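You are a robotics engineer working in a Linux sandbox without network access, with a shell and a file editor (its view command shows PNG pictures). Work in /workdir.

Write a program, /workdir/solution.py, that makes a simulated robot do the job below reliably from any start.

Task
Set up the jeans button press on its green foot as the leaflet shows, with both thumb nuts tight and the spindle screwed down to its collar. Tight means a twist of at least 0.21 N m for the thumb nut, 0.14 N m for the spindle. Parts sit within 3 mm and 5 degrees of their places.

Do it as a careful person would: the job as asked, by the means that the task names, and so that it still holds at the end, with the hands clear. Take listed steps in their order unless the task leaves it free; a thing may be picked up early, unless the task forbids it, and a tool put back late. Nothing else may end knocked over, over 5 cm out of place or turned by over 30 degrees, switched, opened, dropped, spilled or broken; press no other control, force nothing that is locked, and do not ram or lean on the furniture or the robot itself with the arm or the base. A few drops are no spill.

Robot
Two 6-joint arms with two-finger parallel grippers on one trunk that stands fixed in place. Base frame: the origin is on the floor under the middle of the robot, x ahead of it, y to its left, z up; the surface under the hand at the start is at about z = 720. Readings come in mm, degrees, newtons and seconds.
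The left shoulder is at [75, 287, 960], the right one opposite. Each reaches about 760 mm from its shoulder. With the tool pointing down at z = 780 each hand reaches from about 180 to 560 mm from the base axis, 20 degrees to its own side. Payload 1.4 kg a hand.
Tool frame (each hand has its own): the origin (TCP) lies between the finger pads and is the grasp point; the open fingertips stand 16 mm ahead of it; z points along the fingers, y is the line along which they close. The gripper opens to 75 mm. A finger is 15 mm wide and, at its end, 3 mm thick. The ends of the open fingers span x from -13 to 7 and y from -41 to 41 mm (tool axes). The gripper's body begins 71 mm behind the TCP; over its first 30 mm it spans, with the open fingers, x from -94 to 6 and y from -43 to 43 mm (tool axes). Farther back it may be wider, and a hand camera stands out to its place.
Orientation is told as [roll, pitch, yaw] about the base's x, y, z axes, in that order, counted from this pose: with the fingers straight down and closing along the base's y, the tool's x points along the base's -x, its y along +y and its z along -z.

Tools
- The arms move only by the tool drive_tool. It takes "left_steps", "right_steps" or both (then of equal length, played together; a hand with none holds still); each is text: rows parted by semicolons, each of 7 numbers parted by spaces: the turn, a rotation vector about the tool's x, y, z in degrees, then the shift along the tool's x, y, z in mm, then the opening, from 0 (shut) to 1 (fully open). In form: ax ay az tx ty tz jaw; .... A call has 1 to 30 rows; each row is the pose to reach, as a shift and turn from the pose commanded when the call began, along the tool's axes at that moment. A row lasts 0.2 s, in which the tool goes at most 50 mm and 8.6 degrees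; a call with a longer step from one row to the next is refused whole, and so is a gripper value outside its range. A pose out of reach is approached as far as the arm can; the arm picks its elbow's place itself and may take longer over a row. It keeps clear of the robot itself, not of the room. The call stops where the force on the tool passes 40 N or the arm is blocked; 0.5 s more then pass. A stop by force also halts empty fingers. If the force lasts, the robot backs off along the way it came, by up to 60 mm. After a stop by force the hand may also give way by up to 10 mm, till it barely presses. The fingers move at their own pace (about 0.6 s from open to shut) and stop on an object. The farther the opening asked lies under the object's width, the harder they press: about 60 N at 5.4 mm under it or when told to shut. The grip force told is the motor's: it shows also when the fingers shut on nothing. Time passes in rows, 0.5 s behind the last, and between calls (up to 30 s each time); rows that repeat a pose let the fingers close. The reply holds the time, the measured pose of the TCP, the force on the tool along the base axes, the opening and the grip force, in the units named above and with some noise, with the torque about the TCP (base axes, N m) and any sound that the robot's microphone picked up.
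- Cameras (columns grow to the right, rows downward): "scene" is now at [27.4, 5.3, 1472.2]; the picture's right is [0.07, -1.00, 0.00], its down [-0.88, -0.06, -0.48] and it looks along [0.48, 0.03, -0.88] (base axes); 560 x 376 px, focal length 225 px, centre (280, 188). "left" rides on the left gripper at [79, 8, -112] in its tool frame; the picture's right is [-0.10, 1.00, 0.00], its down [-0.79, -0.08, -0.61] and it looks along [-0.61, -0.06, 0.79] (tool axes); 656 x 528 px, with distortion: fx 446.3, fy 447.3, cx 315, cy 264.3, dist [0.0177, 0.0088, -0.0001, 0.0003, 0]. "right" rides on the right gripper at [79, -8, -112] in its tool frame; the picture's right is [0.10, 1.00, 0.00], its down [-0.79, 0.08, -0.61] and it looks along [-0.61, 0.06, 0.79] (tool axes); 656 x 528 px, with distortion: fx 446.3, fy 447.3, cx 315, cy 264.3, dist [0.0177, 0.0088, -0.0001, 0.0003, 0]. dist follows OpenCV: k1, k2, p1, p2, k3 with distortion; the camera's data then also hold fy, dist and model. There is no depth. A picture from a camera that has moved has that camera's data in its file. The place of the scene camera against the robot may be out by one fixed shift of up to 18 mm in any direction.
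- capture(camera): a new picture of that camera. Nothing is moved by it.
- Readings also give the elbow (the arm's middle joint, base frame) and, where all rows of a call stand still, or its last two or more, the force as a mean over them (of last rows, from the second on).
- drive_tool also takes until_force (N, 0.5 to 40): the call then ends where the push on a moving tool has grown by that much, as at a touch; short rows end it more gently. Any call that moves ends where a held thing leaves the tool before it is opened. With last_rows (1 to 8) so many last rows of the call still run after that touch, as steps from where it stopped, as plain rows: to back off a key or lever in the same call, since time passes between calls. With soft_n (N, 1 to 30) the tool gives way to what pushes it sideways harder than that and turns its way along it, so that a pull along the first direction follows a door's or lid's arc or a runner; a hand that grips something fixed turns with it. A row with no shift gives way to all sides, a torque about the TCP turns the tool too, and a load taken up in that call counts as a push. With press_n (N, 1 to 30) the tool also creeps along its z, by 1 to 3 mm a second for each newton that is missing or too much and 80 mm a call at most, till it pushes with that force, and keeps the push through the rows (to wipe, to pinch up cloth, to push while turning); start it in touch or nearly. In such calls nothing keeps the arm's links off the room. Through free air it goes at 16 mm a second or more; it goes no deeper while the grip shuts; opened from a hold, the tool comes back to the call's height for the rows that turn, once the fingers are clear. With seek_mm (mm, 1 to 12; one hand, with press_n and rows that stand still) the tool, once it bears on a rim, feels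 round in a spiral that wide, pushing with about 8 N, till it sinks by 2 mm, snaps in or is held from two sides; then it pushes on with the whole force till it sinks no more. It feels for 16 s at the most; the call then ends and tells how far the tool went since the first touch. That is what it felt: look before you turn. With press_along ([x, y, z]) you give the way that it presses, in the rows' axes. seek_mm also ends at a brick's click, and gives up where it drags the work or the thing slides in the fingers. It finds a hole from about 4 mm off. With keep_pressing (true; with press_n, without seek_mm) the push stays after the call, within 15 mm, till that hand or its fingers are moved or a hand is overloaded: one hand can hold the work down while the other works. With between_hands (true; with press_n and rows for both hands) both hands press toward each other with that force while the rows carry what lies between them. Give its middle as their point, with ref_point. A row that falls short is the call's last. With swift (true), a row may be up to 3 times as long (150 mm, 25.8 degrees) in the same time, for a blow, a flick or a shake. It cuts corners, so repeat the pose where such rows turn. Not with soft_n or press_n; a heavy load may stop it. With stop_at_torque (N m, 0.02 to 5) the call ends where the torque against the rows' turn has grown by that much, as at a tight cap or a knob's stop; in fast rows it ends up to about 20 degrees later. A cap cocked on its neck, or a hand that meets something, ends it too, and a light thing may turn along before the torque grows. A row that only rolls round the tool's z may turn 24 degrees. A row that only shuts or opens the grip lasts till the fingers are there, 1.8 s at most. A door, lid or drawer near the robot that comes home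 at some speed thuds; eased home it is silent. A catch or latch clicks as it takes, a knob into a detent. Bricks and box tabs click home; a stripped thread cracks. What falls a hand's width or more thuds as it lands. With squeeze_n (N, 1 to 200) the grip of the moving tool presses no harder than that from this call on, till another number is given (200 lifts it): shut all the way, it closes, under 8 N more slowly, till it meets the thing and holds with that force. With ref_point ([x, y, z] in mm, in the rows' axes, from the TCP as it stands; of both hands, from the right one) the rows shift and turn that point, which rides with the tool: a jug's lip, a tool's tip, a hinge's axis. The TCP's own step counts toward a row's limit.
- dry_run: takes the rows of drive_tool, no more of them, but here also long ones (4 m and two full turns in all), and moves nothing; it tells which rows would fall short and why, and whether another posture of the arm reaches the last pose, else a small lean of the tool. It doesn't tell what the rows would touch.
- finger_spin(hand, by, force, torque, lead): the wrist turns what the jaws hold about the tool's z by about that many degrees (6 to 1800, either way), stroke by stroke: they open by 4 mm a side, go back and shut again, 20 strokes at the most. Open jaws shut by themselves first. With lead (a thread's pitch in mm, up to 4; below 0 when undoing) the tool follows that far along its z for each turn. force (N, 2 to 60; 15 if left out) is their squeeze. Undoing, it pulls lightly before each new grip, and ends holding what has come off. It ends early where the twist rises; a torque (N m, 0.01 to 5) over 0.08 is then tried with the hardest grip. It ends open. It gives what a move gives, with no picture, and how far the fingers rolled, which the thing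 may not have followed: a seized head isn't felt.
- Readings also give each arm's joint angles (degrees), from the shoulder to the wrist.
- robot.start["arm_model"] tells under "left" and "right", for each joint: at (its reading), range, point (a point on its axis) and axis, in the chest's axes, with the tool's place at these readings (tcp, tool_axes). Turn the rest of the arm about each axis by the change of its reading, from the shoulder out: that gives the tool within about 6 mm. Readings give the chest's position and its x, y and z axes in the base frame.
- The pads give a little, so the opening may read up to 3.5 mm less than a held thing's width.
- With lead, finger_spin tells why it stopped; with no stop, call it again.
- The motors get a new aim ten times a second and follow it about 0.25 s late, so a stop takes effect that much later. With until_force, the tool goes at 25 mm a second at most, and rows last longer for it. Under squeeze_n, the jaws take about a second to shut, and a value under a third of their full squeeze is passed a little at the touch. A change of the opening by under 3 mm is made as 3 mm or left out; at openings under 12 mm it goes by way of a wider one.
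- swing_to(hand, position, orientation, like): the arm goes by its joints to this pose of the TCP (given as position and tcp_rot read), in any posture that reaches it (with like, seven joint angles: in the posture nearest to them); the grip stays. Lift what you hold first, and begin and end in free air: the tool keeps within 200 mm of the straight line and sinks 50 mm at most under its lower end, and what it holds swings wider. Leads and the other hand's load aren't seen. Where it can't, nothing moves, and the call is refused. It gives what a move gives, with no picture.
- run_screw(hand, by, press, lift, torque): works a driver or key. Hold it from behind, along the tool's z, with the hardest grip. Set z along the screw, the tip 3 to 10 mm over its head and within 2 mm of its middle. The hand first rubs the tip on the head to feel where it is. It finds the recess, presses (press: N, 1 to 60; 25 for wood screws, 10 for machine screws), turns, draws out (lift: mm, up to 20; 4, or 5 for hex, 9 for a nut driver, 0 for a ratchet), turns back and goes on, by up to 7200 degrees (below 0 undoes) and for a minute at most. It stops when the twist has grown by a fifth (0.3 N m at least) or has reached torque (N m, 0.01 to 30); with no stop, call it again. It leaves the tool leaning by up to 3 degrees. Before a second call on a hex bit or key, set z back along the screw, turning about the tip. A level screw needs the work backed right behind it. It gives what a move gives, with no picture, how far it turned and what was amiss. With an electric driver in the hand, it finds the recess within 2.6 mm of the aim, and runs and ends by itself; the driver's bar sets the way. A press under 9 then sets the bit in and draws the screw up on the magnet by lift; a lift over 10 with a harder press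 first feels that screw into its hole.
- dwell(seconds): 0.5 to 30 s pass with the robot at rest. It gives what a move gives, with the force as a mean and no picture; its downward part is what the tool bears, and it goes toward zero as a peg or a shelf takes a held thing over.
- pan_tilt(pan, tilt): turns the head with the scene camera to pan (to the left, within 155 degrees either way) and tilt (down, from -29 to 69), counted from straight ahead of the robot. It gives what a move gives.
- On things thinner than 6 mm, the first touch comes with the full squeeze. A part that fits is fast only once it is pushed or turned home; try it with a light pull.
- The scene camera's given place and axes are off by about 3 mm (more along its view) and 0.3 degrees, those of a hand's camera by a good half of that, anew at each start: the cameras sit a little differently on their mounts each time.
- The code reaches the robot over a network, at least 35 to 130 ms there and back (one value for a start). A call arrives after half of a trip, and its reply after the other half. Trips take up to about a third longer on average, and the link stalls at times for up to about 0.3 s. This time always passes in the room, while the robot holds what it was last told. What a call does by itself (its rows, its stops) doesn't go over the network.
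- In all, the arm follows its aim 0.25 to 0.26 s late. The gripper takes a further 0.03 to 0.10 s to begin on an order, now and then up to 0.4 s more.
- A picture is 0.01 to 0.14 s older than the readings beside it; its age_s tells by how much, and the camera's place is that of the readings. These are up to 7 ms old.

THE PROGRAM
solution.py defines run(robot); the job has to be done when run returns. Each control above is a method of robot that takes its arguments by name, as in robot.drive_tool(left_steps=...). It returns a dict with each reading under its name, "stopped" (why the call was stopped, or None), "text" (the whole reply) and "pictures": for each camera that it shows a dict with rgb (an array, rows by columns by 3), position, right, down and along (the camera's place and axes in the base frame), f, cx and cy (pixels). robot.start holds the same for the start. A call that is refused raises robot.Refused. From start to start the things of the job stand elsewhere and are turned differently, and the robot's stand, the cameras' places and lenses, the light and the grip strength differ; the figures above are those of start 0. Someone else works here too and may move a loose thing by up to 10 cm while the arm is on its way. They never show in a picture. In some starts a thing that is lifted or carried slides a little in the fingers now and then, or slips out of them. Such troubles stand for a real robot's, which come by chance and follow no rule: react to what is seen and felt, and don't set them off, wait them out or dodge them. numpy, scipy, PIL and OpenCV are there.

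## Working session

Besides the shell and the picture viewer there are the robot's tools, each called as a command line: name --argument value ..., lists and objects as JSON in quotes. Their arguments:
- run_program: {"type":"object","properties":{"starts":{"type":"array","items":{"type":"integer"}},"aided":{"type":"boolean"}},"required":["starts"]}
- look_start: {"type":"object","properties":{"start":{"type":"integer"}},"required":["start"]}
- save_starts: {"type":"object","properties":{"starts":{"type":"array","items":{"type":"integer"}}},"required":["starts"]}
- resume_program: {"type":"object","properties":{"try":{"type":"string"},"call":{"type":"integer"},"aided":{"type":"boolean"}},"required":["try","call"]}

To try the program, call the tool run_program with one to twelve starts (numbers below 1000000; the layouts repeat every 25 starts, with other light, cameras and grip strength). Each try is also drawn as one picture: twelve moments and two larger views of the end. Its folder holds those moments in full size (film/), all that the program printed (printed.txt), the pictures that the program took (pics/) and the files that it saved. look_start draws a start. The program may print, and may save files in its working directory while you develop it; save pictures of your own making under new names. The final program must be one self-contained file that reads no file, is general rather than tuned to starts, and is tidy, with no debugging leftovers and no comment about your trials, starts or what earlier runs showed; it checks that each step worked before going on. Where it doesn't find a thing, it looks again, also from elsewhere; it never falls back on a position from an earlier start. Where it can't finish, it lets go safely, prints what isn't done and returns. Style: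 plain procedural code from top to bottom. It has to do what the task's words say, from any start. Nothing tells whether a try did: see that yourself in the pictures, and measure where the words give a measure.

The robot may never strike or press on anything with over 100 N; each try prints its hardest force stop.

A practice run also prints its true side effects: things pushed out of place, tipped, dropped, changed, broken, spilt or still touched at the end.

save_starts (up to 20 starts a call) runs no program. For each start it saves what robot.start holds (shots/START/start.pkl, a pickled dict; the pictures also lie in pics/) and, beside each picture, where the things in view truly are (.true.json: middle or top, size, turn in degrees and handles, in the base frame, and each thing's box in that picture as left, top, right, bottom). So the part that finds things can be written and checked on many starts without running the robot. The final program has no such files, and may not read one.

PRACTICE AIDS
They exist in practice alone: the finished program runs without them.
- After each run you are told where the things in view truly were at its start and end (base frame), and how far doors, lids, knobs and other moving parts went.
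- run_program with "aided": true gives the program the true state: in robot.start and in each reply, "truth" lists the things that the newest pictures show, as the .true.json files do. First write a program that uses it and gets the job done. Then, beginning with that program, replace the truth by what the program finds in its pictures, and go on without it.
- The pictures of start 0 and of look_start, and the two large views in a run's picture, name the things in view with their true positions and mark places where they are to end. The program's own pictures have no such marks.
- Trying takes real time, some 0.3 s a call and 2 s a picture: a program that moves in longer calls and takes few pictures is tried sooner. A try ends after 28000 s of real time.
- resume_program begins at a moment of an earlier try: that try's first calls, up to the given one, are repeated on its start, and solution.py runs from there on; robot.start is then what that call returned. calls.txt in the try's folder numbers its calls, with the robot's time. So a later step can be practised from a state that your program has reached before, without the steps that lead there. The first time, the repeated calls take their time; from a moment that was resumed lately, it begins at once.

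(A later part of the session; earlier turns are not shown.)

```bash
cd /workdir; cat src/d_*.py src/e_*.py src/f_*.py
```

```text
# ---------------------------------------------------------------- finding things with the head camera

def blobs(view):
    """The coloured patches within the arms' range: their colour, middle and area in square mm."""
    tint = view['tint']
    red = tint['red'] > 0.3
    for colour, mask in (('green', tint['green'] > 0.4), ('red', red), ('black', tint['black'] > 0.3),
                         ('warm', (tint['wood'] > 0.3) & (grown(red.astype(np.uint8), 2) == 0))):
        closed = cv2.morphologyEx(np.uint8(mask & (view['hidden'] == 0)), cv2.MORPH_CLOSE, np.ones((3, 3), np.uint8))
        _, _, stats, middles = cv2.connectedComponentsWithStats(closed)
        for area, pixel in zip(stats[1:, 4], middles[1:]):
            middle = onto_level(view, pixel, TABLE + 15)
            scale = np.linalg.norm(middle - view['camera'][:3, 3]) / view['f'][0]
            reach = min(np.hypot(*(middle - arm_base(hand))[:2]) for hand in SIDE)
            if middle[0] > 150 and abs(middle[1]) < 560 and reach < 820 and distance('tall', middle) > 0:
                yield colour, middle, area * scale ** 2


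# What a patch may be: name, colour, least and most area, turn after which it looks the same.
SIGHTS = [('foot', 'green', 6000, 26000, 180), ('bridge', 'green', 1200, 9000, 180), ('sleeve', 'red', 150, 2600, 0),
          ('nut', 'warm', 150, 2200, 0), ('block', 'warm', 3500, 18000, 360), ('rest', 'warm', 250, 9000, 180)]


def sightings(view, shrink=1):
    """What a view shows of the kit, the best likeness first: (likeness, name, place)."""
    seen = []
    for colour, middle, area in blobs(view):
        for name, wanted, least, most, period in SIGHTS:
            if colour != wanted or not least < area < most:
                continue
            likeness, place = search(view, model_of(name), flat(*middle[:2], TABLE), (12 if period else 3) * shrink,
                                     range(0, max(period, 1), 15), shrink)
            if period and likeness > 0.5:
                likeness, place = search(view, model_of(name), place, 2 * shrink, range(-9, 10, 3), shrink)
            seen.append((likeness, name, place))
    kept = []
    for sight in sorted(seen, key=lambda s: -s[0]):
        if sight[0] > 0.55 and all(apart(sight[2], better[2]) > 24 for better in kept):
            kept.append(sight)
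    return kept


CELL = 5.0
MAP_CORNER, MAP_SIZE = np.array([0.0, -900.0]), (200, 360)


def cells(points):
    return np.clip(np.round((points[..., :2] - MAP_CORNER) / CELL).astype(int), 0, np.array(MAP_SIZE) - 1)


def ground_map(view, mask):
    """A mask of the picture, without its narrow parts, as a map of the table's plane."""
    ground = np.c_[np.indices(MAP_SIZE).reshape(2, -1).T * CELL + MAP_CORNER, np.full(np.prod(MAP_SIZE), TABLE)]
    wide = cv2.morphologyEx(mask.astype(np.uint8), cv2.MORPH_OPEN, np.ones((9, 9), np.uint8))
    return sample(wide, project(view, apply(inv(view['camera']), ground)).reshape(*MAP_SIZE, 2))


def cut_off(free, place, length):
    """The patches of a map, from some length on, that can't be reached from a place over free cells."""
    labels = cv2.connectedComponents(free, connectivity=4)[1]
    _, labels, stats, _ = cv2.connectedComponentsWithStats(np.uint8(labels != labels[tuple(cells(place[:2, 3]))]))
    return (stats[:, 2:4].max(1) * CELL > length)[labels] & (labels > 0)


def map_surroundings(view, kit):
    """Maps the distances to what is no part of the kit: to any thing, to tall things, to the bare table's end."""
    grey, foot = view['rgb'].mean(2), kit[0][1]
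    own = np.max([grown(silhouette(view, model, place), 5) for model, place in kit], axis=0) > 0
    marks = cv2.morphologyEx(grey, cv2.MORPH_BLACKHAT, np.ones((5, 5), np.uint8))
    plain = (np.ptp(view['rgb'], axis=2) < 22) & (marks < 7)
    even = cv2.morphologyEx(grey, cv2.MORPH_GRADIENT, np.ones((3, 3), np.uint8)) < 12
    free = ground_map(view, own | plain & (grey > 105))
    near = [place[:2, 3] for _, place in kit] + [(x, y) for x in (0, 300) for y in (-400, 400)]
    cv2.fillConvexPoly(free, cv2.convexHull(cells(np.array(near))[:, ::-1].astype(np.int32)), 1)
    masks = dict(thing=cut_off(free, foot, 0), tall=cut_off(free, foot, 300),
                 edge=cut_off(ground_map(view, own | plain & even & (grey > 145)), foot, 100))
    STATE['distance'] = {kind: cv2.distanceTransform((~mask).astype(np.uint8), cv2.DIST_L2, 5) * CELL
                         for kind, mask in masks.items()}


def distance(kind, points):
    return STATE['distance'][kind][tuple(cells(points).T)]


# ---------------------------------------------------------------- where the hands truly are

# The unknown errors: for each arm six joint offsets and the camera's seat, then the foot's x, y, yaw and z.
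OFFSETS = {'left': slice(0, 6), 'right': slice(12, 18)}
SEATS = {'left': slice(6, 12), 'right': slice(18, 24)}
ERROR_SIZES = np.r_[np.tile([0.8, 0.8, 1.2, 2.2, 1.3, 2.7, 1.7, 1.7, 2.2, 0.22, 0.22, 0.22], 2), 14, 14, 3, 2]
GIVE = np.array([0, 0.04, 0, 0.55, 0.2, 0.1])   # degrees for each N m, not shown in the readings


def sag(hand, q):
    """How far the joints give under the arm's weight and its load."""
    T, axes, points = chain(hand, q)
    centres = np.array([(points[1] + points[2]) / 2, (points[2] + points[3]) / 2, points[3], points[4],
                        points[4] + 70 * T[:3, 2], apply(T, [79, 0, -112]), T[:3, 3]])
    masses = np.array([1.3, 1.0, 0.45, 0.4, 0.65, 0.08, STATE['load'][hand]])
    levers = np.cross(axes[:, None], centres[None] - points[:, None])[..., 2]
    return -9.81e-3 * GIVE * ((levers * (np.arange(6)[:, None] <= [1, 2, 3, 4, 5, 5, 5])) @ masses)


def read_pose(hand):
    reply = STATE['reply']
    R = Rotation.from_euler('xyz', reply[hand + '_tcp_rot'], degrees=True).as_matrix()
    return pose(R @ DOWN, reply[hand + '_position'])


def true_joints(hand, read):
    q = joints(hand, read)
    return q + STATE['errors'][OFFSETS[hand]] + sag(hand, q)


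def read_joints(hand, T):
    q = joints(hand, T) - STATE['errors'][OFFSETS[hand]]
    return q - sag(hand, q)


def tool(hand):
    return chain(hand, true_joints(hand, read_pose(hand)))[0]


def mount(hand):
    return STATE['mount'][hand] @ twist(STATE['errors'][SEATS[hand]])


def foot_place():
    x, y, yaw, z = STATE['errors'][24:]
    return STATE['foot'] @ flat(x, y, z, yaw)


def swings(axes, points, T):
    """How T moves, in its own frame, for each degree about each of the axes."""
    return np.r_[T[:3, :3].T @ np.radians(np.cross(axes, T[:3, 3] - points)).T, T[:3, :3].T @ axes.T]


def solve_errors():
    """Finds the errors with which all pictures of the foot agree best."""
    for step in range(4):
        normal = np.diag(1 / ERROR_SIZES ** 2)
        pull = -normal @ STATE['errors']
        foot = foot_place()
        for hand, q, seen, info in STATE['foot views']:
            T, axes, points = chain(hand, q + STATE['errors'][OFFSETS[hand]])
            camera = T @ mount(hand)
            by_joints = swings(axes, points, foot)
            J = np.zeros((6, 28))
            J[:, OFFSETS[hand]] = by_joints
            J[:, SEATS[hand]] = np.c_[np.r_[foot[:3, :3].T @ camera[:3, :3], np.zeros((3, 3))],
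                                      swings(camera[:3, :3].T, camera[:3, 3], foot)]
            J[[0, 1, 5, 2], [24, 25, 26, 27]] = -1
            misfit = untwist(inv(foot) @ camera @ seen)
            noise = 0.08 ** 2 * by_joints @ by_joints.T + np.diag([0.2, 0.2, 0.2, 0.05, 0.05, 0.05]) ** 2
            weight = np.linalg.inv(np.linalg.inv(info + 1e-4 * np.eye(6)) + noise)
            if step > 1:
                weight /= 1 + misfit @ weight @ misfit / 30
            normal += J.T @ weight @ J
            pull -= J.T @ weight @ misfit
        STATE['errors'] = STATE['errors'] + np.linalg.solve(normal, pull)


def look(hand):
    """A view from the hand's camera, placed where the camera truly is."""
    STATE['reply'] = STATE['robot'].dwell(seconds=0.5)
    view = prepare(STATE['robot'].capture(camera=hand)['pictures'][hand])
    view['joints'] = true_joints(hand, view['camera'] @ inv(STATE['mount'][hand]))
    view['tool'] = chain(hand, view['joints'])[0]
    view['camera'] = view['tool'] @ mount(hand)
    view['hand'], view['hidden'] = hand, grown(finger_mask(view, mount(hand), gap_of(hand)), 6)
    keep(hand, view)  #D
    return view


# ---------------------------------------------------------------- moving

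FULL_GAP = 75.0
FRICTION = np.array([0.17, 0.8, 0.55, 0.45, 0.5, 0.42])   # degrees by which a moving joint trails its command
STIFFNESS = np.array([1.4, 1.4, 1.4, 0.2, 0.2, 0.2])       # N m for each degree


def gap_of(hand):
    return STATE['reply'][hand + '_finger_gap']


def line(A, B, step=30.0):
    """Poses on the straight way from A to B."""
    way = untwist(inv(A) @ B)
    count = int(max(1, np.ceil(np.linalg.norm(way[:3]) / step - 0.01), np.ceil(np.linalg.norm(way[3:]) / 6.5)))
    return [A @ twist(way * (i + 1) / count) for i in range(count)]


def drive(hand, commands, gap=None, **options):
    """Sends poses as the motors read them. Returns why the robot stopped early, or None."""
    STATE['gap'][hand] = float(np.clip(STATE['gap'][hand] if gap is None else gap, 0, FULL_GAP))
    poses = []
    for command in commands:
        last = poses[-1] if poses else STATE['command'][hand]
        way = untwist(inv(last) @ command)
        poses += line(last, command) if np.linalg.norm(way[:3]) > 48 or np.linalg.norm(way[3:]) > 8.3 else [command]
    while poses:
        start, rows = STATE['command'][hand], []
        while poses and len(rows) < 30 and not (rows and np.linalg.norm(rows[-1][3:]) > 165):
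            rows.append(untwist(inv(start) @ poses.pop(0)))
        jaw = STATE['gap'][hand] / FULL_GAP
        text = '; '.join(' '.join('%.4f' % v for v in (*row[3:], *row[:3], jaw)) for row in rows)
        reply = STATE['reply'] = STATE['robot'].drive_tool(**{hand + '_steps': text}, **options)
        STATE['command'][hand] = start @ twist(rows[-1])
        trace(hand, options)  #D
        if reply['stopped'] or 'short by' in reply['text']:
            STATE['command'][hand], STATE['strain'][hand] = read_pose(hand), np.zeros(6)
            STATE['adrift'], STATE['gap'][hand] = set(SIDE), min(STATE['gap'][hand], gap_of(hand))
            say('  STOP', reply['stopped'], extra(reply)[:170])  #D
            return reply['stopped'] or 'a pose was out of reach'
    return None


def strain(hand, q, force):
    """How far the commands have to lead the joints for the tool to push with this force."""
    T, axes, points = chain(hand, q)
    return np.cross(axes, T[:3, 3] - points) @ force / 1000 / STIFFNESS


def follow(hand, path, gap=None, force=(0, 0, 0), learn=0.0):
    """Leads the tool through true poses, with each joint's command ahead by its friction and by the force."""
    last, command = joints(hand, read_pose(hand)), joints(hand, STATE['command'][hand]) - STATE['strain'][hand]
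    way, commands = np.zeros(6), []
    for T, push in zip(path, np.broadcast_to(force, (len(path), 3))):
        q = read_joints(hand, T)
        if q[2] < min(JOINT_LOW[2] - 3, last[2] - 1):
            return 'a pose is out of reach'
        moves = np.abs(q - last) > 0.04
        way[moves], last[moves] = np.sign(q - last)[moves], q[moves]
        lead = STATE['bias'][hand] + strain(hand, q, [0, 0, 9.81 * STATE['load'][hand]]) + FRICTION * way
        command = np.where(way != 0, last + lead, command)
        pushing = strain(hand, q, push)
        commands.append(chain(hand, command + pushing)[0])
    STATE['strain'][hand] = pushing
    stopped = drive(hand, commands, gap)
    if not stopped:
        STATE['bias'][hand] += learn * np.abs(way) * np.clip(last - joints(hand, read_pose(hand)), -3, 3)
    return stopped


def glide(hand, path, gap=None, learn=0.3):
    """A move through free air. What is missed at its end corrects the next commands."""
    stopped = follow(hand, path, gap, learn=learn)
    if stopped:
        raise Trouble('the %s hand was stopped: %s' % (hand, stopped))


def move(hand, goal, gap=None, step=30.0):
    glide(hand, line(tool(hand), goal, step), gap)


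def pose_error(T, goal, point):
    """How far a point that rides with the tool lies from its goal, and with less weight how far the tool is turned."""
    return np.r_[apply(goal, point) - apply(T, point), untwist(goal @ inv(T))[3:] * [0.15, 0.15, 0.7]]


def miss(hand, goal, point):
    return np.linalg.norm(np.delete(pose_error(tool(hand), goal, point), 2))


def sparing(hand, goal, point):
    """A pose that puts the point where goal does, but leaves alone the joints with play where they are nearly right."""
    now, q = true_joints(hand, read_pose(hand)), joints(hand, goal)
    free = np.ones(6, bool)
    for joint, near in ((0, 0.3), (4, 0.15), (5, 0.3)):
        if abs(q[joint] - now[joint]) < near:
            q[joint], free[joint] = now[joint], False
            T, axes, points = chain(hand, q)
            rates = np.c_[np.radians(np.cross(axes, apply(T, point) - points)), axes * [0.15, 0.15, 0.7]]
            q[free] += np.linalg.lstsq(rates[free].T, pose_error(T, goal, point), rcond=1e-3)[0]
    return chain(hand, q)[0]


def come_down(hand, goal, point=(0, 0, 0), tolerance=0.8, tries=3):
    """Comes down to goal from just above, again until it hits: only so does friction repeat itself.
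    Each new try is judged more mildly."""
    for attempt in range(tries):
        end = sparing(hand, goal, point)
        above = raised(hand, end, end[2, 3] + 10)
        glide(hand, line(tool(hand), above, 10) + line(above, end, 2.5), learn=0.7 if attempt == 0 else 0.5)
        slack = 0.4 * attempt
        if miss(hand, goal, point) < tolerance + slack and abs(tool(hand)[2, 3] - goal[2, 3]) < 2.2 + slack / 2:
            break
    say('    down', attempt, apply(tool(hand), point) - apply(goal, point), round(np.linalg.norm(untwist(inv(goal) @ tool(hand))[3:]), 2))  #D


def resync(hand):
    """After a stop the commanded pose is unknown, so it is set anew. Only in free air."""
    if hand in STATE['adrift']:
        T = read_pose(hand)
        angles = Rotation.from_matrix(T[:3, :3] @ DOWN).as_euler('xyz', degrees=True)
        try:
            STATE['reply'] = STATE['robot'].swing_to(hand=hand, position=T[:3, 3].tolist(), orientation=angles.tolist())
        except STATE['robot'].Refused:
            say('  swing refused')  #D
            return
        STATE['command'][hand], STATE['bias'][hand], STATE['strain'][hand] = T, np.zeros(6), np.zeros(6)
        STATE['adrift'].discard(hand)


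def raised(hand, T, z):
    """The pose at height z or above, shifted and tilted as far as the joints and the robot's body demand."""
    T = flat(z=max(0, z - T[2, 3])) @ T
    inward = apply(flat(yaw=heading(hand, T[:3, 3])), [-8, 0, 0])
    for _ in range(15):
        if joints(hand, T)[2] < JOINT_LOW[2] + 6:
            T = flat(*inward) @ T
        elif off_body(hand, T) < 20:
            T = flat(x=6) @ T
    q, offsets = joints(hand, T), STATE['errors'][OFFSETS[hand]]
    q[3:5] = np.clip(q, JOINT_LOW + offsets - 1, JOINT_HIGH + offsets + 1)[3:5]
    return chain(hand, q)[0]


def clear_height():
    """With the TCP this high, an empty hand passes over everything."""
    return TABLE + (245 if 'spindle' in fitted_names() else 170)


def travel(hand, goal, gap=None, higher=0.0):
    """Goes up, over by the joints and down to the goal. Only there do the fingers open to gap."""
    z = clear_height() + higher
    here = tool(hand)
    up, over = raised(hand, here, z), raised(hand, goal, z)
    path = line(here, up) if up[2, 3] > here[2, 3] + 3 else []
    if hand in STATE['adrift']:
        if path:
            follow(hand, path)
        resync(hand)
        up = raised(hand, tool(hand), z)
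        path = line(tool(hand), up)
    a, b = joints(hand, up), joints(hand, over)
    count = int(np.ceil(max(np.abs(b - a).max() / 5, np.linalg.norm(up[:3, 3] - over[:3, 3]) / 35, 1)))
    for share in np.arange(1, count + 1) / count:
        path.append(raised(hand, chain(hand, a + (b - a) * share)[0], z - 5))
    if over[2, 3] > goal[2, 3] + 1:
        path += line(over, goal)
    glide(hand, path)
    if gap not in (None, STATE['gap'][hand]):
        set_fingers(hand, gap)


def rest_pose(hand):
    return pose(aim(0, 25), [300, 340 * SIDE[hand], 1090])


def parked(hand):
    return np.linalg.norm(tool(hand)[:3, 3] - rest_pose(hand)[:3, 3]) < 40


def park(hand):
    """Takes the hand out of the head camera's view and the other hand's way."""
    if not parked(hand):
        travel(hand, rest_pose(hand), higher=40)
        STATE['adrift'].add(hand)


def set_fingers(hand, gap, squeeze=None):
    options = {} if squeeze is None else dict(squeeze_n=squeeze)
    drive(hand, [STATE['command'][hand]] * 2, gap, **options)
```

```bash
cd /workdir; cat src/g_*.py
```

```text
# ---------------------------------------------------------------- choosing a grip

# below: how far the part hangs under its origin. pin: how much of that goes into a hole.
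# period: the turn after which it looks the same (0: any). rims: the heights over its seat at which it has to
# find a hole or a post. leans: those at which it may come to rest after a fall. pitch: of its thread.
# tight: the twist that it needs, in N m. squeeze, turning: the grip for carrying and for turning it, in N.
# step: the turn between readings of the twist.
PARTS = {
    'die': dict(below=13, pin=13, period=0, squeeze=200, mass=0.08, rims=(12.5,), colour='black',
                leans=(0, 90, 30, 65, 180)),
    'sleeve': dict(below=0, pin=0, period=0, squeeze=15, mass=0.02, rims=(98, 70), colour='red', leans=(0, 90)),
    'plate': dict(below=12, pin=0, period=180, squeeze=200, mass=0.5, rims=(62, 33.5), colour='steel',
                  leans=(0, 60, 90, 180)),
    'bridge': dict(below=0, pin=0, period=180, squeeze=200, mass=0.55, rims=(29,), colour='green', leans=(0, 90, 180)),
    'nut': dict(below=0, pin=0, period=0, squeeze=30, mass=0.07, rims=(11,), colour='brass', leans=(0, 90, 60, 180),
                pitch=1.25, tight=0.21, turning=45, step=30),
    'spindle': dict(below=45, pin=45, period=60, squeeze=200, mass=0.12, rims=(45,), colour='black',
                    leans=(0, 77, 107, 180), pitch=1.5, tight=0.14, turning=9, step=15),
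}


def grip(name, width, tip, period=0, shift=0.0, roll=0.0):
    """A way to hold a part: its width there, the fingertips' height over its origin, the turn after which the
    grip fits again, how far it lies toward the part's near end and how far the tool leans sideways."""
    return dict(name=name, width=width, tip=tip, period=period, shift=shift, roll=roll, release=5 + abs(roll) / 2)


GRIPS = {g['name']: g for g in (grip('die', 28, 3), grip('sleeve', 26, 23), grip('plate', 32, 0, 180),
                                grip('bridge', 32, 4, 180), grip('nut', 28, 5.5), grip('spindle', 46, 22, 60))}
# These serve for a part that lies too far or too cramped for the usual grip.
OTHER_GRIPS = [grip('bridge', 28, 19), grip('plate', 32, 0, 180, shift=48), grip('plate', 32, 0, 180, shift=57),
               grip('plate', 35, 1.5, 180, roll=24), grip('plate', 35, 1.5, 180, roll=-24),
               grip('sleeve', 26, 28, shift=3), grip('sleeve', 26, 2), grip('nut', 28, 8.5, shift=3)]
# With these a long part is taken that lies on its back or its side.
TURNING_GRIPS = [grip(name, width, tip, 180, shift, roll) for shift in (45, -45) for name, width, tip, roll in (
    ('plate', 32, 2, 180), ('plate', 14, 9, 90), ('plate', 14, 9, -90),
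    ('bridge', 32, 4, 180), ('bridge', 18, 11, 90), ('bridge', 18, 11, -90))]
THREAD = 8.0   # the height over their seats at which the nuts and the spindle meet their threads
PAD_MIDDLE = np.array([0.0, 0.0, 8.0])
PAD_OVER_TIP = 8.6
SPARE_GAP = 18.0
MEETING = np.array([420.0, 0.0, TABLE + 320])
TILTS, FAR_TILTS = [*range(5, 56, 5)], [58, 60, 62]


def is_long(name):
    return PARTS[name]['period'] == 180


def gripper_points(gap):
    """Points on the surface of the fingers, the body, the wrist and the camera, in the tool's frame."""
    if gap not in STATE['clouds']:
        points = []
        for z in np.linspace(16, -58, 22):
            back = np.interp(-z, [-16, -13.5, 5, 26, 42, 55], [-4, -7, -22, -40, -60, -94])
            front = np.interp(-z, [-16, -12], [4, 7])
            thick = np.interp(-z, [-16, -2, 15, 22, 36, 58], [3, 4.7, 8, 11, 18, 28])
            for x in np.linspace(back, front, int((front - back) / 5) + 2):
                across = np.linspace(0, thick, int(thick / 5) + 2 if x in (back, front) else 2)
                points += [(x, side * (gap / 2 + y), z) for side in (-1, 1) for y in across]
        points += [(x, y, -58) for x in np.arange(-94, 8, 6) for y in np.arange(-gap / 2, gap / 2, 6)]
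        points += [(x, y, z) for z in (-71, -85, -101) for x in np.linspace(-94, 6, 15)
                   for y in np.linspace(-43, 43, 13) if x in (-94, 6) or abs(y) == 43]
        points += [(-44 + 36 * np.cos(a), 36 * np.sin(a), z)
                   for z in range(-110, -210, -12) for a in np.arange(0, 6.2, 0.3)]
        points += [(x, y, -108) for x in range(0, 66, 7) for y in (-16, -8, 0, 8, 16)]
        points += [(86 + 10 * a - 7 * b, y, -121 + 7.6 * a + 9 * b)
                   for a, b in product((-1, 0, 1), repeat=2) for y in range(-21, 22, 7)]
        STATE['clouds'][gap] = np.array(points, float)
    return STATE['clouds'][gap]


def distance_to(points, things):
    return np.min([beside(apply(inv(place), points), p) for model, place in things for p in model], axis=0)


def clearance(T, gap, things):
    """The least distance between the gripper at T and the things, or the table beyond the fingertips."""
    local = gripper_points(round(gap))
    points = apply(T, local)
    low = np.maximum(distance('thing', points), points[:, 2] - TABLE - 45)
    least = min(points[local[:, 2] < -40, 2].min() - TABLE - 4, low.min(), distance('tall', points).min() - 8)
    for model, place in things:
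        top = place[2, 3] + max(p['z'][1] for p in model)
        near = points[(points[:, 2] < top + 12) & (np.hypot(*(points[:, :2] - place[:2, 3]).T) < 130)]
        if len(near):
            near = apply(inv(place), near)
            for p in model:
                if p['kind'] != 'hole':
                    least = min(least, np.maximum(beside(near, p), near[:, 2] - p['z'][1]).min())
    return least


def grip_pose(how, place, yaw, tilt):
    """The tool's pose that holds the part at place. The tilt counts from the part's axis."""
    if 'pinch' in how:
        return place @ how['pinch']
    R, middle = aim(0, tilt), np.mean(MODELS[how['name']][0]['z'])
    T = pose(R, [-how['shift'], 0, how['tip'] + PAD_OVER_TIP - middle] - R @ PAD_MIDDLE)
    along, across = about(2, yaw).T[:2] @ place[:3, :3]
    turned = 180 * (along[0] < 0) if how['period'] == 180 else np.degrees(np.arctan2(-across[0], across[1]))
    T = place @ flat(z=middle, yaw=turned) @ pose(about(0, how['roll']), 0) @ T
    if lean_of(place) > 20:
        tips = lowest(how['name'], place) + (8.5 if lean_of(place) < 160 else 2)
        T[2, 3] += max(0, tips + PAD_OVER_TIP - apply(T, PAD_MIDDLE)[2])
    return T


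def grip_yaws(how, place):
    """The tool's yaws at which the grip fits the part. A round part that lies is held across its axis."""
    if 'pinch' in how:
        return [yaw_of(place @ how['pinch'])]
    if how['period'] == 180 or (20 < lean_of(place) < 160 and not is_long(how['name'])):
        x, y, _ = place[:3, 0 if is_long(how['name']) else 2]
        return np.degrees(np.arctan2(y, x)) + np.array([0, 180])
    return yaw_of(place) + np.arange(0, 360, how['period'] or 10)


def points_down(T):
    return T[2, 2] < -0.45 and abs(T[2, 1]) < 0.6


def ease(hand, T, rise, gap, things):
    """Rates a tool pose, with the way up from it: 0 where it can't be used, 1 where all is roomy."""
    spare = min(room(hand, T), room(hand, flat(z=rise) @ T)) if points_down(T) else 0
    if spare <= 0:
        return 0.0
    free = clearance(T, gap, things) + STATE['nearer']
    return float(ramp(spare, -8, 24) * ramp(free, 0.5, 4) * ramp(free, -20, 8))


def past_posts(hand, T, point):
    """How near the sight from the hand's camera to a point passes the axis of a post on its way."""
    ray = apply(inv(foot_place()), np.linspace(point, apply(T, STATE['mount'][hand][:3, 3]), 20))
    ray = ray[(ray[:, 2] < STUD_TOP) & (np.hypot(*(ray - ray[0])[:, :2].T) > 25)]
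    return np.hypot(np.abs(ray[:, 0]) - POST_X, ray[:, 1]).min(initial=np.inf)


def badly_seen(hand, T, place):
    """Whether a part at place glares into the hand's camera, which is straight over it, or a post hides it."""
    sight = apply(T, STATE['mount'][hand][:3, 3]) - place[:3, 3]
    glares = abs(place[2, 2]) > 0.9 and sight[2] > 0.9 * np.linalg.norm(sight)
    return glares or past_posts(hand, T, place[:3, 3]) < 17


def best_yaw(hand, how, place, tilt, rise, spare_gap, things):
    """The easiest way to hold a part at place with this tilt: (ease, yaw)."""
    rated = []
    for yaw in grip_yaws(how, place):
        off = abs(wrap(yaw - heading(hand, place[:3, 3])))
        T = grip_pose(how, place, yaw, tilt)
        rating = ease(hand, T, rise, how['width'] + spare_gap, things) if off < 135 else 0
        if rating and not how['period'] and badly_seen(hand, T, place):
            rating *= 0.3
        rated.append((rating * (1 - off / 600), yaw))
    return max(rated)


def stroke_range(hand, how, place, tilt, rise, things):
    """The widest range of yaws through which the hand can turn a part at place: (from, to), clockwise."""
    best, start = (0, 0), None
    for yaw in heading(hand, place[:3, 3]) + np.arange(110, -111, -10):
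        if ease(hand, grip_pose(how, place, yaw, tilt), rise, how['width'] + 14, things) < 0.4:
            start = None
        else:
            start = yaw if start is None else start
            best = max(best, (start, yaw), key=lambda r: r[0] - r[1])
    return best


def grips_for(name, tilts=TILTS, usual=15, job='take', grips=(*GRIPS.values(), *OTHER_GRIPS)):
    """Each grip for a part, with each hand and tilt. The usual grip and tilt rate best, unless they have failed."""
    ways = []
    for how, hand, tilt in product(grips, SIDE, tilts):
        if how['name'] == name:
            failures = sum(hand == plan['hand'] and abs(tilt - plan['tilt']) < 10 for plan in STATE['tried'][job])
            rating = (1 if how is GRIPS[name] else 0.35) * 0.7 ** failures / (1 + ((abs(tilt) - usual) / 40) ** 2)
            ways.append(dict(name=name, how=how, hand=hand, tilt=tilt, ease=rating))
    return ways


def ways_to_seat(name, seat):
    """The grips with which the part can be put on its seat, with their ease and the tool's yaw there."""
    rise, things, seat, ways = PARTS[name]['rims'][0] + 15, press_things() + loose_things(), foot_place() @ seat, []
    for way in grips_for(name):
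        how, hand, tilt = way['how'], way['hand'], way['tilt']
        if name == 'nut':
            yaw, last = stroke_range(hand, how, seat, tilt, rise, things)
            rating = float(ramp(yaw - last, 30, 130) * ramp(yaw - last, -900, 220))
        elif how is GRIPS[name] or name == 'plate':
            free = dict(how, period=0) if name == 'spindle' else how
            rating, yaw = best_yaw(hand, free, flat(z=3) @ seat, tilt, rise, how['release'], things)
        else:
            continue
        if rating:
            ways.append(dict(way, ease=way['ease'] * rating, seat_yaw=yaw))
    return ways


def plan_grip(place, ways):
    """The best of these ways for a part that lies at place, with the tool's yaw there. None if there is none."""
    things = press_things() + loose_things(but=place)
    best = dict(ease=0.0)
    for way in sorted(ways, key=lambda way: -way['ease']):
        if way['ease'] > best['ease']:
            rise = PARTS[way['name']]['below'] + 25
            rating, yaw = best_yaw(way['hand'], way['how'], place, way['tilt'], rise, SPARE_GAP, things)
            if rating * way['ease'] > best['ease']:
                best = dict(way, ease=rating * way['ease'], yaw=yaw)
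    return best if best['ease'] else None


def free_spots(name, hand):
    """Points on the table with room around them for this part, those within easy reach of both hands first."""
    need = 105 if PARTS[name]['period'] else 65
    spots = np.array([(x, y, TABLE) for x in range(290, 560, 30) for y in range(-420, 421, 30)], float)
    spare = np.minimum(distance('edge', spots), distance_to(spots, press_things() + loose_things()))
    cost = np.hypot(spots[:, 0] - 360, spots[:, 1] / 2) + 6 * np.maximum(need - spare, 0)
    suits = (spare > need - 30) & (np.hypot(*(spots - arm_base(hand))[:, :2].T) < 520)
    return [spots[i] for i in np.argsort(cost) if suits[i]][:24:3]


def plan_down(plan, T, lean, onward):
    """For a part that the tool holds at T: a pose of the tool that puts it on the table at about this lean,
    where one of the onward ways (if any are given) can take it. None if there is none."""
    name, hand, held = plan['name'], plan['hand'], plan['held']
    things, across = press_things() + loose_things(but=T @ held), about(2, yaw_of(T))[:, 1]
    tipped = [pose(turn(angle * across), 0) @ T for angle in sorted(range(-100, 101, 5), key=abs)]
    tipped = [U for U in tipped if abs(lean_of(U @ held) - lean) < 12]
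    tipped.sort(key=lambda U: abs(lean_of(U @ held) - lean) // 2)
    for U in filter(points_down, tipped):
        for spot, swing in product(free_spots(name, hand), (0, -30, 30, -60, 60, -90, 90, -120, 120)):
            R = about(2, heading(hand, spot) + swing - yaw_of(U))
            down = resting_on(name, R @ (U @ held)[:3, :3], spot) @ inv(held)
            if ease(hand, flat(z=-4) @ down, 40, plan['how']['width'] + SPARE_GAP, things) > 0.45:
                then = plan_grip(resting_on(name, R @ (tipped[0] @ held)[:3, :3], spot), onward)
                if not onward or (then and then['ease'] > 0.1):
                    return down
    return None


def usable(place, ways):
    """Those of the ways that can take a part at place, the best first."""
    return sorted(filter(None, (plan_grip(place, [way]) for way in ways)), key=lambda plan: -plan['ease'])


def plan_relay(place, ways, goals):
    """One of the ways, with a pose that puts the part down again for the first goal that can be met.
    A goal is a lean and the onward ways. None if there is none."""
    for (lean, onward), plan in product(goals, usable(place, ways)):
        T = grip_pose(plan['how'], place, plan['yaw'], plan['tilt'])
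        down = plan_down(dict(plan, held=inv(T) @ place), T, lean, onward)
        if down is not None:
            return dict(plan, down=down, ease=0.01 * plan['ease'])
    return None


def hands_apart(A, B, gaps):
    """The least distance between two grippers with these poses and openings."""
    return KDTree(apply(A, gripper_points(gaps[0]))).query(apply(B, gripper_points(gaps[1])))[0].min()


def meeting_place(hands):
    """The part's pose in the air with which both hands, given with their poses on the part, hold it most easily."""
    middle, half = (JOINT_HIGH + JOINT_LOW) / 2, (JOINT_HIGH - JOINT_LOW) / 2

    def cramp(x, start):
        angles = [joints(hand, start @ twist(x) @ T @ flat(z=-35)) for hand, T in hands]
        return np.r_[np.ravel((np.array(angles) - middle) / half) ** 3, x[:3] / 250]

    starts = [pose(R, MEETING) for R in Rotation.create_group('I').as_matrix()]
    start = min(starts, key=lambda start: np.linalg.norm(cramp(np.zeros(6), start)))
    return start @ twist(least_squares(cramp, np.zeros(6), args=(start,), ftol=0.01).x)


def plan_meeting(plan, held, ways):
    """One of the ways in which the other hand can take the held part over, with the part's pose in the air."""
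    takers = [way for way in ways if way['hand'] != plan['hand'] and not way['how']['roll']]
    for way, yaw in product(sorted(takers, key=lambda way: -way['ease']), (0, 180)):
        giver, taker = inv(held), grip_pose(way['how'], flat(), yaw, way['tilt'])
        gaps = [round(p['how']['width'] + SPARE_GAP) for p in (plan, way)]
        backs = (0, 0), (0, 30), (30, 0), (0, 70), (70, 0)
        if all(hands_apart(giver @ flat(z=-a), taker @ flat(z=-b), gaps) > 9 for a, b in backs):
            hands = [(plan['hand'], giver), (way['hand'], taker)]
            place = meeting_place(hands)
            poses = [(hand, place @ T @ flat(z=-back)) for (hand, T), back in product(hands, (0, 70))]
            if all(room(hand, T) > 10 and SIDE[hand] * apply(T, -WRIST_TO_TCP)[1] > 60 and T[2, 3] > TABLE + 240
                   for hand, T in poses):
                return dict(way, held=inv(taker), meeting=place)
    return None


def plan_turn_over(name, place, ways):
    """A way to take a long part that lies on its back or side, and to pass it to the other hand the right way up."""
    grips = grips_for(name, grips=TURNING_GRIPS)
    givers = [giver for giver in grips if any(way['hand'] != giver['hand'] for way in ways)]
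    for plan in usable(place, givers)[:12]:
        onward = plan_meeting(plan, inv(grip_pose(plan['how'], place, plan['yaw'], plan['tilt'])) @ place, ways)
        if onward:
            return dict(plan, onward=onward)
    return plan_relay(place, grips, [(lean_of(place), givers)])


def plan_take(name, place, ways):
    """The best way to take a part at place. One that lies badly is first put down upright where one of the ways can
    take it, or else on its side and ready to be raised, or else anyhow, where it has more room."""
    lean, stands = lean_of(place), name != 'spindle'
    if lean > 45 and is_long(name):
        return plan_turn_over(name, place, ways)
    direct = plan_grip(place, ways) if lean < 45 or not stands else None
    lying = (PARTS[name]['leans'][1], grips_for(name, range(-40, 51, 5)) if stands else ways)
    if direct or lean < 20 or is_long(name):
        return direct or plan_relay(place, grips_for(name, TILTS + FAR_TILTS), [(0, ways) if stands else lying])
    anyhow = [(rest, []) for rest in PARTS[name]['leans'] if 85 < rest < lean + 12]
    return plan_relay(place, grips_for(name, range(-175, 181, 5), lean), [(0, ways)] * stands + [lying] + anyhow)


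def plan_pinch(name, place):
    """For a part that no grip fits: a way to pinch it from any side, low or at its top, and to put it down as it lies
    where it has more room. It may turn in the fingers as they shut."""
    points = apply(place, np.vstack([rim_at(p, z) for p in MODELS[name] for z in np.linspace(*p['z'], 12)]))
    middle, heights, ways = middle_of(name, place), points[:, 2], []
    usual = grips_for(name, TILTS + FAR_TILTS, grips=[GRIPS[name]])
    for way, swing, tips in product(usual, range(-120, 121, 15), (middle[2] - 5, heights.max() - 9)):
        R = aim(heading(way['hand'], middle) + swing, way['tilt'])
        T = pose(R, np.r_[middle[:2], tips + PAD_OVER_TIP] - R @ PAD_MIDDLE)
        x, y, z = apply(inv(T), points).T
        between, padded = (y[(x < 11) & (x > 0.82 * z - 22) & (heights > tips + above)] for above in (-2, 4))
        if len(padded) and np.ptp(between) < min(np.ptp(padded) + 3, FULL_GAP - SPARE_GAP):
            how = grip(name, np.ptp(between), tips - heights.min())
            how['pinch'] = inv(place) @ T @ flat(y=between.min() + how['width'] / 2)
            ways.append(dict(way, how=how, ease=way['ease'] * 20 / how['width']))
    return plan_relay(place, ways, [(lean_of(place), [])])


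def viewpoint(hand, point, yaw, tilt, z):
    """A tool pose at height z from which the camera sees point just beyond the fingertips."""
    R = aim(yaw, tilt)
    seat = STATE['mount'][hand]
    ray, eye = R @ seat[:3, :3] @ [0, -0.22, 1], R @ seat[:3, 3]
    return pose(R, point - eye + ray * (z + eye[2] - point[2]) / ray[2])


def best_viewpoint(hand, point, yaw, tilt, z, off_posts=0):
    """The viewpoint within reach that is nearest to this yaw and tilt, with the posts so far off the sight."""
    ahead = heading(hand, point)
    options = [(abs(wrap(y - yaw)) + 2 * abs(t - tilt), y, t) for y in [yaw, *(ahead + np.arange(-90, 91, 15))]
               for t in range(0, 45, 5)]
    for _, y, t in sorted(options):
        T = viewpoint(hand, point, y, t, z)
        if room(hand, T) > 8 and past_posts(hand, T, point) >= off_posts and clearance(T, FULL_GAP, []) > 12:
            return T
    return None
```

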